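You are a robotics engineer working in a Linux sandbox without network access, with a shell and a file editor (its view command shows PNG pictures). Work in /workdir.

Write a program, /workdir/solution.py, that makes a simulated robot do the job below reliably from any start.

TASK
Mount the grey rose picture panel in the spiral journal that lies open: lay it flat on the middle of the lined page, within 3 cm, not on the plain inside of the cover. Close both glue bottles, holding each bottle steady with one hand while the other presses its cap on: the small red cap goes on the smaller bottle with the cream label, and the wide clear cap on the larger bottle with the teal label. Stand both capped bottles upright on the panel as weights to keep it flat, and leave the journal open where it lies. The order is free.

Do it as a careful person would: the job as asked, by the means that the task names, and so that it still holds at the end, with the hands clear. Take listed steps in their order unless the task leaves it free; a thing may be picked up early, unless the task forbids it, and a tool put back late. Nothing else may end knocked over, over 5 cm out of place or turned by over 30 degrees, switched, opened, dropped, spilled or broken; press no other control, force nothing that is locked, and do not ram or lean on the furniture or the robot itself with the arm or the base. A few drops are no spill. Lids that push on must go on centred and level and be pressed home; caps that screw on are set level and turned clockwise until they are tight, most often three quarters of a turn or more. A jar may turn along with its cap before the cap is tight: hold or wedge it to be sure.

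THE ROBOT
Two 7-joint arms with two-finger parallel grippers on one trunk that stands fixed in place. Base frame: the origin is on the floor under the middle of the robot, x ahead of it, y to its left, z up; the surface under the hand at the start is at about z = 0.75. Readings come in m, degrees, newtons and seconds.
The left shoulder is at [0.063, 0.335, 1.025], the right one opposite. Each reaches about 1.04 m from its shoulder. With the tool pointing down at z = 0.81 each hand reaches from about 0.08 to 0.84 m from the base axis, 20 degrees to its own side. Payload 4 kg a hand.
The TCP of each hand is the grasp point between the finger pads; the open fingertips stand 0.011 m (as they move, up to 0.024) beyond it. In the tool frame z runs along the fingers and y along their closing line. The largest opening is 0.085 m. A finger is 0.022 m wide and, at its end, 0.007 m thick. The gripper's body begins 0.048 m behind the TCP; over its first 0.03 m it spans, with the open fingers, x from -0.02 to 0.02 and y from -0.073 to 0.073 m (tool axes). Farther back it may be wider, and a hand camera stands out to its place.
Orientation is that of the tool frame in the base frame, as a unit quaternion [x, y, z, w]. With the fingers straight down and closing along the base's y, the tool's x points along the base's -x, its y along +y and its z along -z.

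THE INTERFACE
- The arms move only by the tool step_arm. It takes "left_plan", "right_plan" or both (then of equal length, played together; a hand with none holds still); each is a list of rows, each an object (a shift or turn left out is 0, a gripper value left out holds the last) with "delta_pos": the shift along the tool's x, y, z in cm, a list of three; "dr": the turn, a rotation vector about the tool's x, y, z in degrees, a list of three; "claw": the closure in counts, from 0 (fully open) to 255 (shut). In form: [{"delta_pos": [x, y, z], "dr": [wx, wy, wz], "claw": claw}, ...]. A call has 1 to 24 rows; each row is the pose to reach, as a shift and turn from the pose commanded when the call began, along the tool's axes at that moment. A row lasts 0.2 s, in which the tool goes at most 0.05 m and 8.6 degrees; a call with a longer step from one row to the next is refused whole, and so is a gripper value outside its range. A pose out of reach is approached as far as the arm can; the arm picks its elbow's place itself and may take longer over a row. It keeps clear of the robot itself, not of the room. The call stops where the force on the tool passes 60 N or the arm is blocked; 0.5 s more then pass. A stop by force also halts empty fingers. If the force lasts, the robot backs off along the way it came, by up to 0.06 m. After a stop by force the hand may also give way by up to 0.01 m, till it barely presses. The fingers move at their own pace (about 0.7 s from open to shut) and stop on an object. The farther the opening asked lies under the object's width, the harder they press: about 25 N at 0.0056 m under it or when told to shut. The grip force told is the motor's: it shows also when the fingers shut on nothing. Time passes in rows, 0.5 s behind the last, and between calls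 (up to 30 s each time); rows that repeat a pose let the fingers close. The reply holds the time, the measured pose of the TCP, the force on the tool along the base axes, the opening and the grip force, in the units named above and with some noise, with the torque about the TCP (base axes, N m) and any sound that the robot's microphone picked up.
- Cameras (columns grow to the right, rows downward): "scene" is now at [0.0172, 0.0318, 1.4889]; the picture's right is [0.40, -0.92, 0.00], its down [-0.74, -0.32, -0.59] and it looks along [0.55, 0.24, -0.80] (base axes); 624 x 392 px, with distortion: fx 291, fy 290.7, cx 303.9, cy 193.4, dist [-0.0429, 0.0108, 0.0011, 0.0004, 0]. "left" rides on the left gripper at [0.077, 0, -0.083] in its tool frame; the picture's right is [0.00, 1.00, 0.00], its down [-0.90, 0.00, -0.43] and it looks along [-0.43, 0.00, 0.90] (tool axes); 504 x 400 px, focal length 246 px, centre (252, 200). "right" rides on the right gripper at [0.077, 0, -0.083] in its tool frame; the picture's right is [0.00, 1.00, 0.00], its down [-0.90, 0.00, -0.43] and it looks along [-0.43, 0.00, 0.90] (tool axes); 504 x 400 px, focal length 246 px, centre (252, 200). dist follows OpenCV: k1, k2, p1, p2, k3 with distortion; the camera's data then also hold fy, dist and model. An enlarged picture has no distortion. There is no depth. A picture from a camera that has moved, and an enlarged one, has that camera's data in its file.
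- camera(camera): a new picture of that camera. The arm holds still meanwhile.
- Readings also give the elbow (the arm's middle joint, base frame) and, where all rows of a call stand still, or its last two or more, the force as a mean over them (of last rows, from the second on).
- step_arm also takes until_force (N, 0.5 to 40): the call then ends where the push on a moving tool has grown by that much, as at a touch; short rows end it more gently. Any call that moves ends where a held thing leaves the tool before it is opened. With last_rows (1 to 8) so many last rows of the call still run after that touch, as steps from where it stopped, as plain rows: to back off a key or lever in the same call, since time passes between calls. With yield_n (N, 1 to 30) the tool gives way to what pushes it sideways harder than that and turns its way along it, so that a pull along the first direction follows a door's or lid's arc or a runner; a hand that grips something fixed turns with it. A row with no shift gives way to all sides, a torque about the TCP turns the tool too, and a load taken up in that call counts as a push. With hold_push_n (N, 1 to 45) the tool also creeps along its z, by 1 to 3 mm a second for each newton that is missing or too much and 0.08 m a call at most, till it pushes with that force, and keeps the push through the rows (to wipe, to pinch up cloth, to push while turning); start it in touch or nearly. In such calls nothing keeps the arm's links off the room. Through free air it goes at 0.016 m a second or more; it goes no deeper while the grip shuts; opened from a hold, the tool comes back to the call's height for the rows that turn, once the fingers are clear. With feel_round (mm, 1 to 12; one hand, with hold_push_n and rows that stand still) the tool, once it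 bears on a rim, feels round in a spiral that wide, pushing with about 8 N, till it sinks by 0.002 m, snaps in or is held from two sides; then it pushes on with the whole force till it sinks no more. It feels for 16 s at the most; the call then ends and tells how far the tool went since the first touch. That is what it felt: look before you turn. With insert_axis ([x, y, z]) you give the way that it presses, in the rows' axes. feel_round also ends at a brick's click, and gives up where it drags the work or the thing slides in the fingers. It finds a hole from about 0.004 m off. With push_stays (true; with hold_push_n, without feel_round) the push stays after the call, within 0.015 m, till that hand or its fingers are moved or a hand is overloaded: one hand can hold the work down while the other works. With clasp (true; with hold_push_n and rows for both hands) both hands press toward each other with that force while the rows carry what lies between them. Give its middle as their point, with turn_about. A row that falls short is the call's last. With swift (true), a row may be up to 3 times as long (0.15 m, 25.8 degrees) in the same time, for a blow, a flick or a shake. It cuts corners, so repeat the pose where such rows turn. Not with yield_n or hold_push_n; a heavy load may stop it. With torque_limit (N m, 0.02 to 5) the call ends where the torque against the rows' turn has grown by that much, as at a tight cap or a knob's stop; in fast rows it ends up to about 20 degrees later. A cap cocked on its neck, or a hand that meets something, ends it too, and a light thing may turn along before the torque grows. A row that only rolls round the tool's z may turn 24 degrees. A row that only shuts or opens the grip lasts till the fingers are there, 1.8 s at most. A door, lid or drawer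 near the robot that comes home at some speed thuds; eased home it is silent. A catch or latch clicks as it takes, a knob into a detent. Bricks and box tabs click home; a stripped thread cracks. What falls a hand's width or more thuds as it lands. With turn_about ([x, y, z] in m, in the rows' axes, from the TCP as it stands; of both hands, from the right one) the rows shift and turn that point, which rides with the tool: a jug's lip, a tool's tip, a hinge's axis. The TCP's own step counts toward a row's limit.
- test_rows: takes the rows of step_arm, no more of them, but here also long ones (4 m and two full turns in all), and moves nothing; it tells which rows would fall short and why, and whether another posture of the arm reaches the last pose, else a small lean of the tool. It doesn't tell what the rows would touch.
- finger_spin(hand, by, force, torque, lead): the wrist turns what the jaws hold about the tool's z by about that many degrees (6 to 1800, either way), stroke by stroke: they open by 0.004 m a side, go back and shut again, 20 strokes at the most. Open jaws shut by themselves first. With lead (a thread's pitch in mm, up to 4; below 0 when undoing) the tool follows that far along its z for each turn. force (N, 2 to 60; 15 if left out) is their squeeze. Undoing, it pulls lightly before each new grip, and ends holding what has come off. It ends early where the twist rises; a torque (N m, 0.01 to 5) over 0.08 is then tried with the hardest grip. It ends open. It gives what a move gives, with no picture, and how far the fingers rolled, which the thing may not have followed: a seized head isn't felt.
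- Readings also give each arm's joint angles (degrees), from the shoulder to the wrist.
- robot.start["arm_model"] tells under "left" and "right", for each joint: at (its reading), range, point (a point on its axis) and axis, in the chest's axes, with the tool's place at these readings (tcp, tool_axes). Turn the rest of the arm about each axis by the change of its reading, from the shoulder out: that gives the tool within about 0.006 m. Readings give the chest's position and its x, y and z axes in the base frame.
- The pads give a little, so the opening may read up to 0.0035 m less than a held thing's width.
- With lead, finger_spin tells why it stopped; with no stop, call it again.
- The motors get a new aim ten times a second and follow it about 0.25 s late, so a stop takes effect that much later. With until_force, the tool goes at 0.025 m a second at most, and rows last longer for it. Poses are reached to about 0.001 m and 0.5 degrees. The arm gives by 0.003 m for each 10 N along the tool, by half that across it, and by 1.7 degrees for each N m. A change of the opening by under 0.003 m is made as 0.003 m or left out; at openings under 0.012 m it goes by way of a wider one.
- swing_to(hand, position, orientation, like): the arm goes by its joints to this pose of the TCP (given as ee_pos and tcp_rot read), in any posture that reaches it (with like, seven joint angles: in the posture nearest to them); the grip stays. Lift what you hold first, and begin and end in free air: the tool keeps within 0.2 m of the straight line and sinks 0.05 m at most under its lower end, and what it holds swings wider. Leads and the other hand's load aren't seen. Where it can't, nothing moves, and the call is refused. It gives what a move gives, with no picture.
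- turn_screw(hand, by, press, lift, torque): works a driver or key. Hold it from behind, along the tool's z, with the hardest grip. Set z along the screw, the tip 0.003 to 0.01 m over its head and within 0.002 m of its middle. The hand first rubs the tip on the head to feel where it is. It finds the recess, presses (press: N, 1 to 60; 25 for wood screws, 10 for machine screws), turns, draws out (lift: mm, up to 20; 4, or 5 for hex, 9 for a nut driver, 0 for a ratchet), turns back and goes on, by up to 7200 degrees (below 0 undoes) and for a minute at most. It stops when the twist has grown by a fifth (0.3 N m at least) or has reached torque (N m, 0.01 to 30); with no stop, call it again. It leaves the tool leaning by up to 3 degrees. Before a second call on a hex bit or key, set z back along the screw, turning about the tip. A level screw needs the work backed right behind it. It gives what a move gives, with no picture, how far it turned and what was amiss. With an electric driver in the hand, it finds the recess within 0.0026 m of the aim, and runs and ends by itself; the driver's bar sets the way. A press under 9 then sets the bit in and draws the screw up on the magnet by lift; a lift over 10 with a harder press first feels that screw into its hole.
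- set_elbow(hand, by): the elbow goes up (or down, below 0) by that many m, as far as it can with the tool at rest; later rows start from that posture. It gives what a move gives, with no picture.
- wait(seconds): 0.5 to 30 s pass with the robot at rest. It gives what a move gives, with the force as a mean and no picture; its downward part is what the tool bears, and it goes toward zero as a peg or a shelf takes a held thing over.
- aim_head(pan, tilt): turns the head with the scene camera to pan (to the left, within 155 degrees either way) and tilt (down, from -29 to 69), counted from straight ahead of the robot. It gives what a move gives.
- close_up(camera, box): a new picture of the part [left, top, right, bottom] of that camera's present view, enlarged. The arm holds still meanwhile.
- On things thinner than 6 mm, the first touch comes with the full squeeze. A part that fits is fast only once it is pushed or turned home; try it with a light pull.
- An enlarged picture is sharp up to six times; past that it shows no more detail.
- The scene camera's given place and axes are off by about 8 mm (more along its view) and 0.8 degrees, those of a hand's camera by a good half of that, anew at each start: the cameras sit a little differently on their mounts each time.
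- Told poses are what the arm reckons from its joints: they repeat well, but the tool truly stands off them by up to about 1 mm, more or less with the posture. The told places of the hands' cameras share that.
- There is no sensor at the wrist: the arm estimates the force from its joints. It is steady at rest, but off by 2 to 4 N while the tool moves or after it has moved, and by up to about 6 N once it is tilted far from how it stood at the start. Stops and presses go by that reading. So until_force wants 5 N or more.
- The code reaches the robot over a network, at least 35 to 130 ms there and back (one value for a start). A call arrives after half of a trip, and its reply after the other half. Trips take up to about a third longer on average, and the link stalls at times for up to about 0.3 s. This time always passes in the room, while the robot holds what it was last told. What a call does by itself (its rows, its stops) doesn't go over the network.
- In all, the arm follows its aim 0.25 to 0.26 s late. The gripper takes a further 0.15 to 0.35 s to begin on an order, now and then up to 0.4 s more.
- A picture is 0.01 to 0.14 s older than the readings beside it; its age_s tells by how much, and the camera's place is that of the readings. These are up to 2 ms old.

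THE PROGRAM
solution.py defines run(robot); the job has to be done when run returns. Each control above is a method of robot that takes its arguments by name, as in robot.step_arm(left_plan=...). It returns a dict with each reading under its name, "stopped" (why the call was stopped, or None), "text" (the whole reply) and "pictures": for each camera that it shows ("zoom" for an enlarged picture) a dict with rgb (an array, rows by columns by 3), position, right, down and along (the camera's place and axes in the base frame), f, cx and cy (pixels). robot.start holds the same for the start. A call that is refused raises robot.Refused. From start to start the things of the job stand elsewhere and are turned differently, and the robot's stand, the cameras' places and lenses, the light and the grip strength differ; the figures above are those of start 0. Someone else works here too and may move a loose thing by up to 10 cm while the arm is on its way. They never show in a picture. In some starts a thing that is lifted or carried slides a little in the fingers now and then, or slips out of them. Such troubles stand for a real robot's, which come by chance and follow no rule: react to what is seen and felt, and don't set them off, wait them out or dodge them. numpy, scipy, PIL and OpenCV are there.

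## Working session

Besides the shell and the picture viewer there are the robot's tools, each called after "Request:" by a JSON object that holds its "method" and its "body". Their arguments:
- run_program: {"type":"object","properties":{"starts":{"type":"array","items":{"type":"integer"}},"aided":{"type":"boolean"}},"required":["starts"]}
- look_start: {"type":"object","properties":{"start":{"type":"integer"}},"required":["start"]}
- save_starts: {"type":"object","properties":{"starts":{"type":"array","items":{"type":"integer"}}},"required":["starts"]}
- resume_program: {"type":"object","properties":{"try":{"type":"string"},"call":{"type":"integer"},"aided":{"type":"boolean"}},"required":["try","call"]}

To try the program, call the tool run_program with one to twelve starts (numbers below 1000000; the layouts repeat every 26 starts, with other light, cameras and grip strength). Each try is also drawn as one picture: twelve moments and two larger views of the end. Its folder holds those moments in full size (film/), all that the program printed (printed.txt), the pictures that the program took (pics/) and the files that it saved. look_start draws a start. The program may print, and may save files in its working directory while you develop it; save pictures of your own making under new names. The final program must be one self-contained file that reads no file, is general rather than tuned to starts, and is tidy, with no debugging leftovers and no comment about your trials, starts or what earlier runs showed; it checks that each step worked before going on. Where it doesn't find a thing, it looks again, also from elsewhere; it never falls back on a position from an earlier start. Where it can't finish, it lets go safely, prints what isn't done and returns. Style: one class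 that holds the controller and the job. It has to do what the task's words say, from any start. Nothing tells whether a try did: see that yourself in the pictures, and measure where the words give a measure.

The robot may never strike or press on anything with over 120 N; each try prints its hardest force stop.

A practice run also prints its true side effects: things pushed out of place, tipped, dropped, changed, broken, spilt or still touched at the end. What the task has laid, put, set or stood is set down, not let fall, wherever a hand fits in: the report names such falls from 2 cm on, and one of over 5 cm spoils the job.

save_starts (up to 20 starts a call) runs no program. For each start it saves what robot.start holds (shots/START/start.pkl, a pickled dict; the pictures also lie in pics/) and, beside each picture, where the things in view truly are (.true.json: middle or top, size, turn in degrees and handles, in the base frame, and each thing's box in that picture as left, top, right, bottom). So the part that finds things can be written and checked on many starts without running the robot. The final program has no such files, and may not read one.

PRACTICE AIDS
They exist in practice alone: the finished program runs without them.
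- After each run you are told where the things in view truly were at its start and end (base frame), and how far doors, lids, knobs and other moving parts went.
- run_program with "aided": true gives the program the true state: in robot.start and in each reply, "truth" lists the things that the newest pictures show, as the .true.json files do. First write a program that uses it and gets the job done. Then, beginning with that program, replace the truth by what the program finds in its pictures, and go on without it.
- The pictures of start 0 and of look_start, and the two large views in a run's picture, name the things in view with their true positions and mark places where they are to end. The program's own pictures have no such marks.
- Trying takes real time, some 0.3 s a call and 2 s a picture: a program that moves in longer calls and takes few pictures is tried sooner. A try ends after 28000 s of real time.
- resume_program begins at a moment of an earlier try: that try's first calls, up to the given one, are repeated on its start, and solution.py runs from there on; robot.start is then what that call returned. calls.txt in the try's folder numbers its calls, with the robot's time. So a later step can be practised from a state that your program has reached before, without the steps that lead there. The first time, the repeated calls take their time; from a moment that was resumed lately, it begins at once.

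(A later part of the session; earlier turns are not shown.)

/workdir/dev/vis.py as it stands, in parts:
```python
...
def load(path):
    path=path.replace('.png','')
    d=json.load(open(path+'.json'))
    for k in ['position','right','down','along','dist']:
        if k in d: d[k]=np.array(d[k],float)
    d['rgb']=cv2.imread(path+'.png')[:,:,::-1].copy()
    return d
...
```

View /workdir/v/m.png

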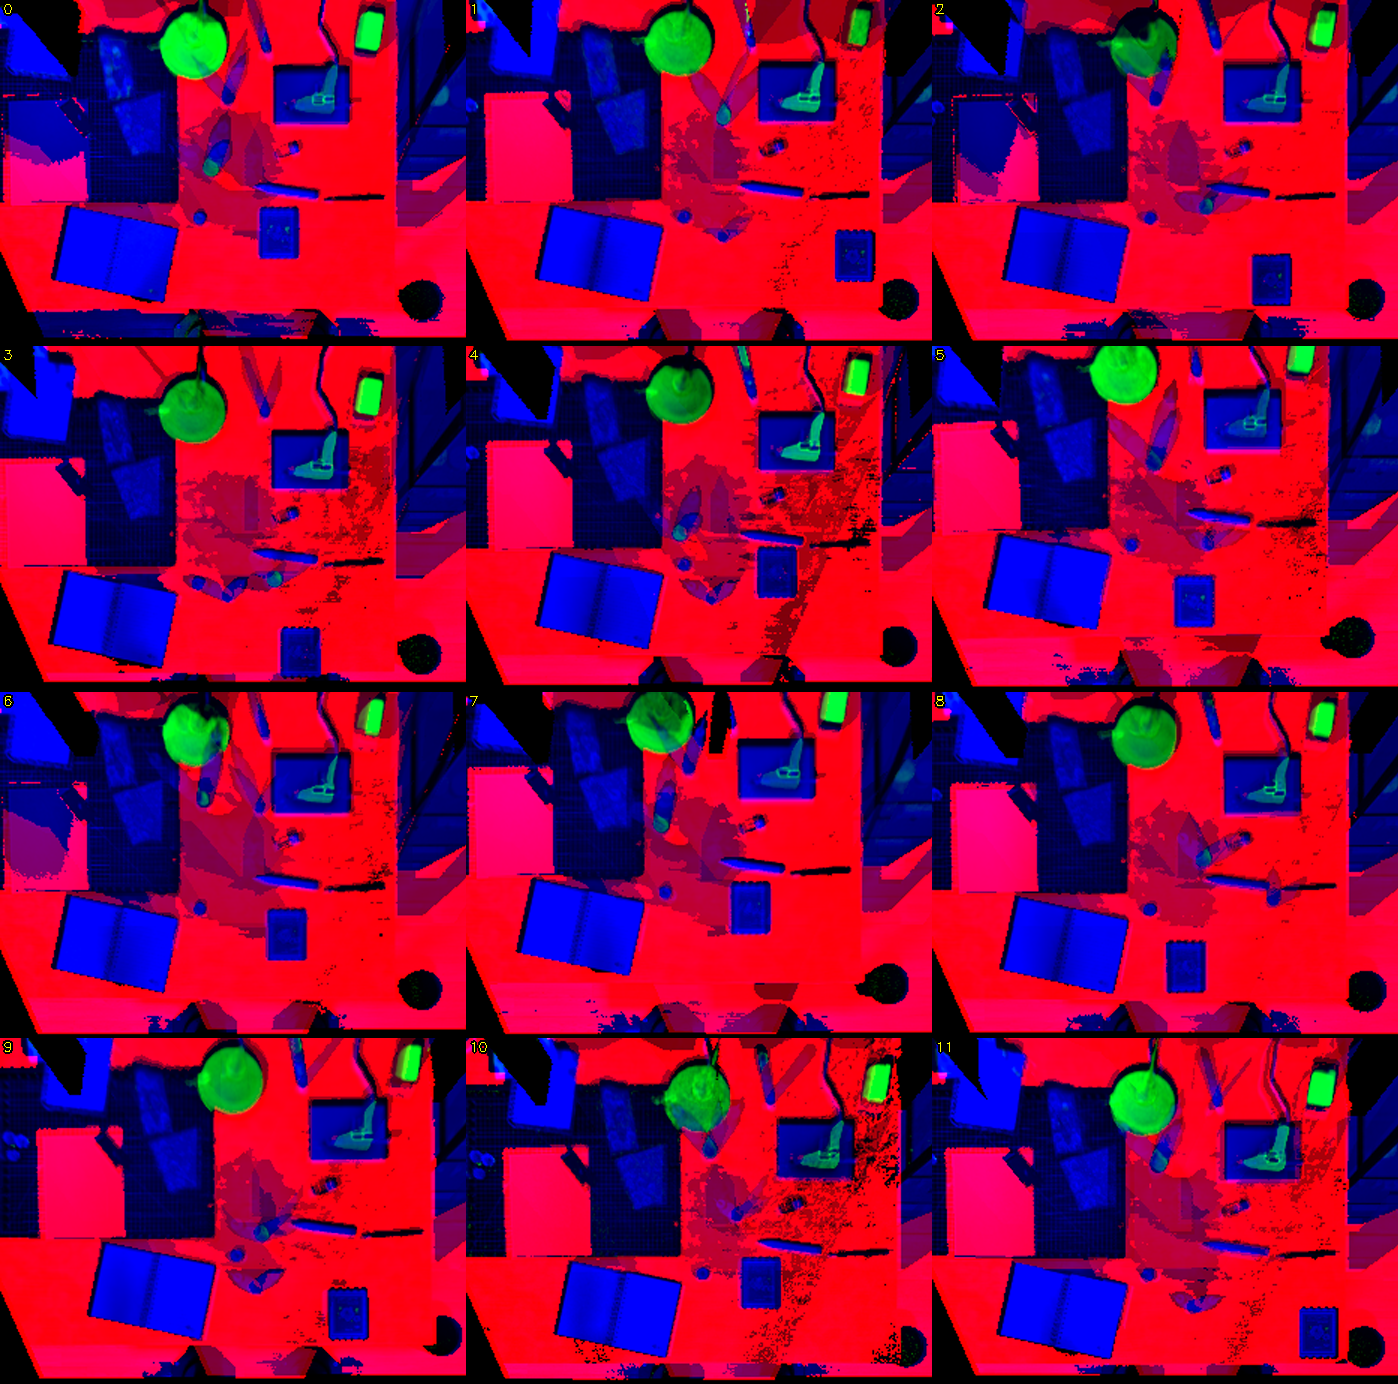

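```bash
cd /workdir && python3 - <<'EOF'
import pickle,numpy as np
np.set_printoptions(precision=2,suppress=True,linewidth=200)
for h in ('left','right'):
    A=np.array([[*d[h+'_ee_pos'],*d[h+'_joint angles'],*d[h+'_tcp_rot'],d[h+'_finger_gap']] for d in (pickle.load(open(f'shots/{s}/start.pkl','rb')) for s in range(40))])
    print(h); print(A.min(0)); print(A.max(0)); print(np.round(A[:,9]).astype(int))
EOF
grep -n "snap" -B6 -A4 runs/00[3-8]*/printed.txt | cut -c1-330 | head -40
```

```text
left
[   0.41    0.1     1.02  -37.2   -44.1   -81.3    72.8   -21.1    75.2  -156.4    -0.      1.     -0.     -0.      0.09]
[  0.53   0.36   1.11 137.6   39.9   81.    89.9   43.8  100.   169.5    0.     1.     0.     0.     0.09]
[-156  142  142  142  156  130  147  170  148  146  154  140  133  147  159  163  144  144  142  152  164  164  144  148  152  148  140  149  149  146  142  130  144  152  143  141  149  149  137
  137]
right
[  0.4   -0.28   1.01 -42.1   14.9  -88.7   70.8    7.1   77.7  134.5   -0.     1.    -0.    -0.     0.09]
[  0.53  -0.08   1.12  20.6   35.4  -17.9   89.4   34.7   93.3  147.1    0.     1.     0.     0.     0.09]
[139 142 145 142 140 142 142 138 142 147 140 138 138 147 142 144 145 140 147 144 144 141 144 144 145 146 144 142 143 142 144 143 142 142 144 134 146 139 142 146]
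runs/008_start0/printed.txt-27-move left [0.5194 0.0005 0.8979] err [-0.2 -0.3 11.1] 0.0  F [-0.2, 2.0, 2.6] gap 0.0136 24.5 q [ 50  43  26  74 -19  67 -92] t 137.0
runs/008_start0/printed.txt-28-   TRUTH clear glue cap {'centre': [0.519, -0.001, 0.872], 'size': [0.029, 0.031, 0.034], 'yaw': -79.0, 'tilt': 1, 'foot_top_z': [0.854, 0.889]}
runs/008_start0/printed.txt-29-   TRUTH tacky glue bottle {'centre': [0.519, 0.0, 0.816], 'size': [0.042, 0.042, 0.131], 'yaw': -96.0, 'tilt': 0, 'foot_top_z': [0.75, 0.881]}
runs/008_start0/printed.txt-30-still left [0.5199 0.0004 0.8976] err [0. 0. 0.] 0.0  F [-1.2, 2.8, 8.3] gap 0.0136 24.7 q [ 49  43  26  74 -19  67 -92] t 138.8
runs/008_start0/printed.txt-31-   TRUTH clear glue cap {'centre': [0.52, -0.001, 0.872], 'size': [0.029, 0.031, 0.034], 'yaw': -79.0, 'tilt': 1, 'foot_top_z': [0.854, 0.889]}
runs/008_start0/printed.txt-32-   TRUTH tacky glue bottle {'centre': [0.519, 0.0, 0.815], 'size': [0.042, 0.042, 0.131], 'yaw': -96.0, 'tilt': 0, 'foot_top_z': [0.75, 0.881]}
runs/008_start0/printed.txt:33:   >> step_arm heard: snap
runs/008_start0/printed.txt-34-still left [0.5199 0.0007 0.8964] err [0. 0. 0.] 0.0  F [-2.3, 4.0, 14.9] gap 0.0136 24.8 q [ 49  43  26  74 -19  67 -92] t 140.6
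runs/008_start0/printed.txt-35-   TRUTH clear glue cap {'centre': [0.52, 0.0, 0.87], 'size': [0.029, 0.031, 0.034], 'yaw': -79.0, 'tilt': 0, 'foot_top_z': [0.853, 0.888]}
runs/008_start0/printed.txt-36-   TRUTH tacky glue bottle {'centre': [0.52, 0.0, 0.815], 'size': [0.042, 0.042, 0.131], 'yaw': -96.0, 'tilt': 0, 'foot_top_z': [0.75, 0.881]}
runs/008_start0/printed.txt-37-still left [0.5202 0.0005 0.8964] err [0. 0. 0.] 0.0  F [-3.9, 4.8, 19.5] gap 0.0136 25.1 q [ 49  43  26  74 -19  67 -92] t 142.4
```

```bash
cd /workdir && python3 - <<'EOF'
import pickle,numpy as np
np.set_printoptions(precision=2,suppress=True,linewidth=200)
for s in range(30):
    d=pickle.load(open(f'shots/{s}/start.pkl','rb'))
    print(s,np.round(d['left_joint angles']).astype(int),np.array(d['left_elbow']),np.round(d['right_joint angles']).astype(int),np.array(d['right_elbow']))
EOF
grep -h "^both" runs/009_start{0,1,2,3,5,7}/printed.txt | cut -c1-200 | sed 's/err.*q/q/' | head -12
```

```text
0 [  30   26   53   85  -21   79 -156] [0.23 0.24 1.4 ] [  3  22 -37  81  13  82 139] [ 0.21 -0.33  1.42]
1 [ 15  21 -23  74   8  86 142] [0.21 0.3  1.42] [-28  31 -67  81  28  86 142] [ 0.24 -0.44  1.39]
2 [ -7  19 -46  79  13  88 142] [0.19 0.35 1.42] [-23  29 -57  85  25  80 145] [ 0.24 -0.42  1.39]
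3 [-30  19 -67  90  18  83 142] [0.17 0.4  1.42] [ -8  31 -46  75  22  83 142] [ 0.27 -0.37  1.39]
4 [ -6  22 -30  80  11  81 156] [0.21 0.35 1.42] [  7  22 -32  83  12  79 140] [ 0.21 -0.32  1.42]
5 [138 -43  81  85  44 100 130] [0.28 0.51 1.33] [  6  34 -34  71  18  80 142] [ 0.29 -0.31  1.38]
6 [-34  28 -71  79  26  91 147] [0.21 0.45 1.4 ] [-16  32 -53  83  26  78 142] [ 0.27 -0.4   1.39]
7 [-20  13 -30  86   7  83 170] [0.14 0.37 1.44] [  1  22 -40  85  14  78 138] [ 0.22 -0.33  1.41]
8 [-18  27 -48  86  20  76 148] [0.23 0.4  1.4 ] [-12  19 -50  86  14  82 142] [ 0.19 -0.37  1.42]
9 [  4  18 -29  87   9  78 146] [0.18 0.33 1.43] [-24  28 -57  84  23  81 147] [ 0.23 -0.42  1.4 ]
10 [-10  24 -34  85  14  75 154] [0.22 0.36 1.41] [-30  34 -68  88  31  80 140] [ 0.25 -0.45  1.38]
11 [-24  20 -64  84  18  87 140] [0.18 0.39 1.42] [-37  35 -77  89  35  83 138] [ 0.24 -0.48  1.37]
12 [-32  26 -81  84  25  92 133] [0.2  0.43 1.41] [-30  22 -72  88  21  86 138] [ 0.19 -0.41  1.42]
13 [ -5  16 -37  87  10  80 147] [0.17 0.35 1.43] [-17  15 -50  85  12  85 147] [ 0.16 -0.37  1.43]
14 [ -1   8 -22  87   3  86 159] [0.12 0.34 1.44] [  4  33 -35  72  19  81 142] [ 0.29 -0.32  1.38]
15 [ -7  18 -24  82   7  82 163] [0.18 0.35 1.43] [ 14  20 -24  72   8  90 144] [ 0.2  -0.3   1.42]
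16 [ -4  31 -40  78  20  78 144] [0.27 0.35 1.39] [-25  29 -60  82  25  83 145] [ 0.24 -0.42  1.4 ]
17 [-11  30 -48  76  22  83 144] [0.26 0.38 1.39] [-23  33 -62  83  29  82 140] [ 0.26 -0.42  1.38]
18 [ 16  22 -23  78   8  82 142] [0.21 0.29 1.42] [-16  15 -49  81  11  89 147] [ 0.16 -0.36  1.43]
19 [-13  25 -42  81  16  80 152] [0.23 0.38 1.41] [-21  30 -57  83  25  80 144] [ 0.25 -0.41  1.39]
20 [-10  18 -25  89   8  75 164] [0.18 0.36 1.43] [  5  19 -32  77  10  87 144] [ 0.19 -0.33  1.42]
21 [-16  24 -32  83  12  77 164] [0.22 0.38 1.41] [ 21  23 -18  80   7  78 141] [ 0.22 -0.28  1.41]
22 [ -4  18 -40  84  11  82 144] [0.18 0.34 1.43] [-40  18 -77  87  18  88 144] [ 0.15 -0.42  1.43]
23 [ -7  15 -39  87  10  82 148] [0.16 0.35 1.43] [-10  30 -46  79  22  79 144] [ 0.26 -0.37  1.39]
24 [ -8  25 -36  83  15  76 152] [0.23 0.36 1.41] [-12  16 -47  84  12  85 145] [ 0.17 -0.36  1.43]
25 [ -8  15 -39  88   9  80 148] [0.16 0.35 1.43] [ -3  16 -38  78  10  89 146] [ 0.17 -0.34  1.43]
26 [-30  20 -71  83  19  90 140] [0.18 0.41 1.42] [-10  30 -48  76  22  84 144] [ 0.26 -0.37  1.39]
27 [ -7  27 -37  80  16  78 149] [0.25 0.36 1.4 ] [-37  19 -76  86  18  89 142] [ 0.16 -0.42  1.43]
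28 [  0  15 -31  84   8  83 149] [0.16 0.34 1.43] [-29  30 -69  79  28  89 143] [ 0.24 -0.44  1.39]
29 [-30  28 -67  78  26  90 146] [0.22 0.44 1.4 ] [ -4  19 -42  82  12  83 142] [ 0.19 -0.35  1.42]
both left [0.3794 0.2209 1.1008] q [  93   17   97   95  -17   87 -175] t 2.0
both right [ 0.3792 -0.2197  1.1   ] q [-14   5 -36  92   3  83 158] t 2.0
both left [0.5908 0.2191 1.0983] q [  52   38   79   70  -41   89 -162] t 3.9
both right [ 0.591  -0.2195  1.1002] q [ -6  27 -33  67  19  79 155] t 3.9
both left [0.3798 0.2203 1.0998] q [  0   4 -20  92   2  84 160] t 1.6
both right [ 0.3798 -0.2195  1.1004] q [-43  15 -78  91  15  86 144] t 1.6
both left [0.5901 0.2196 1.1003] q [  2  24 -18  68  12  78 160] t 3.9
both right [ 0.5901 -0.2203  1.0991] q [-18  34 -62  67  37  85 143] t 3.9
both left [0.38   0.2205 1.1002] q [-22   6 -46  92   4  84 156] t 1.4
both right [ 0.3805 -0.22    1.0998] q [-37  10 -66  92  10  84 150] t 1.4
both left [0.5895 0.22   1.0992] q [-10  28 -41  68  23  80 152] t 4.0
both right [ 0.5895 -0.2199  1.0994] q [-16  32 -55  67  32  83 147] t 4.0
```

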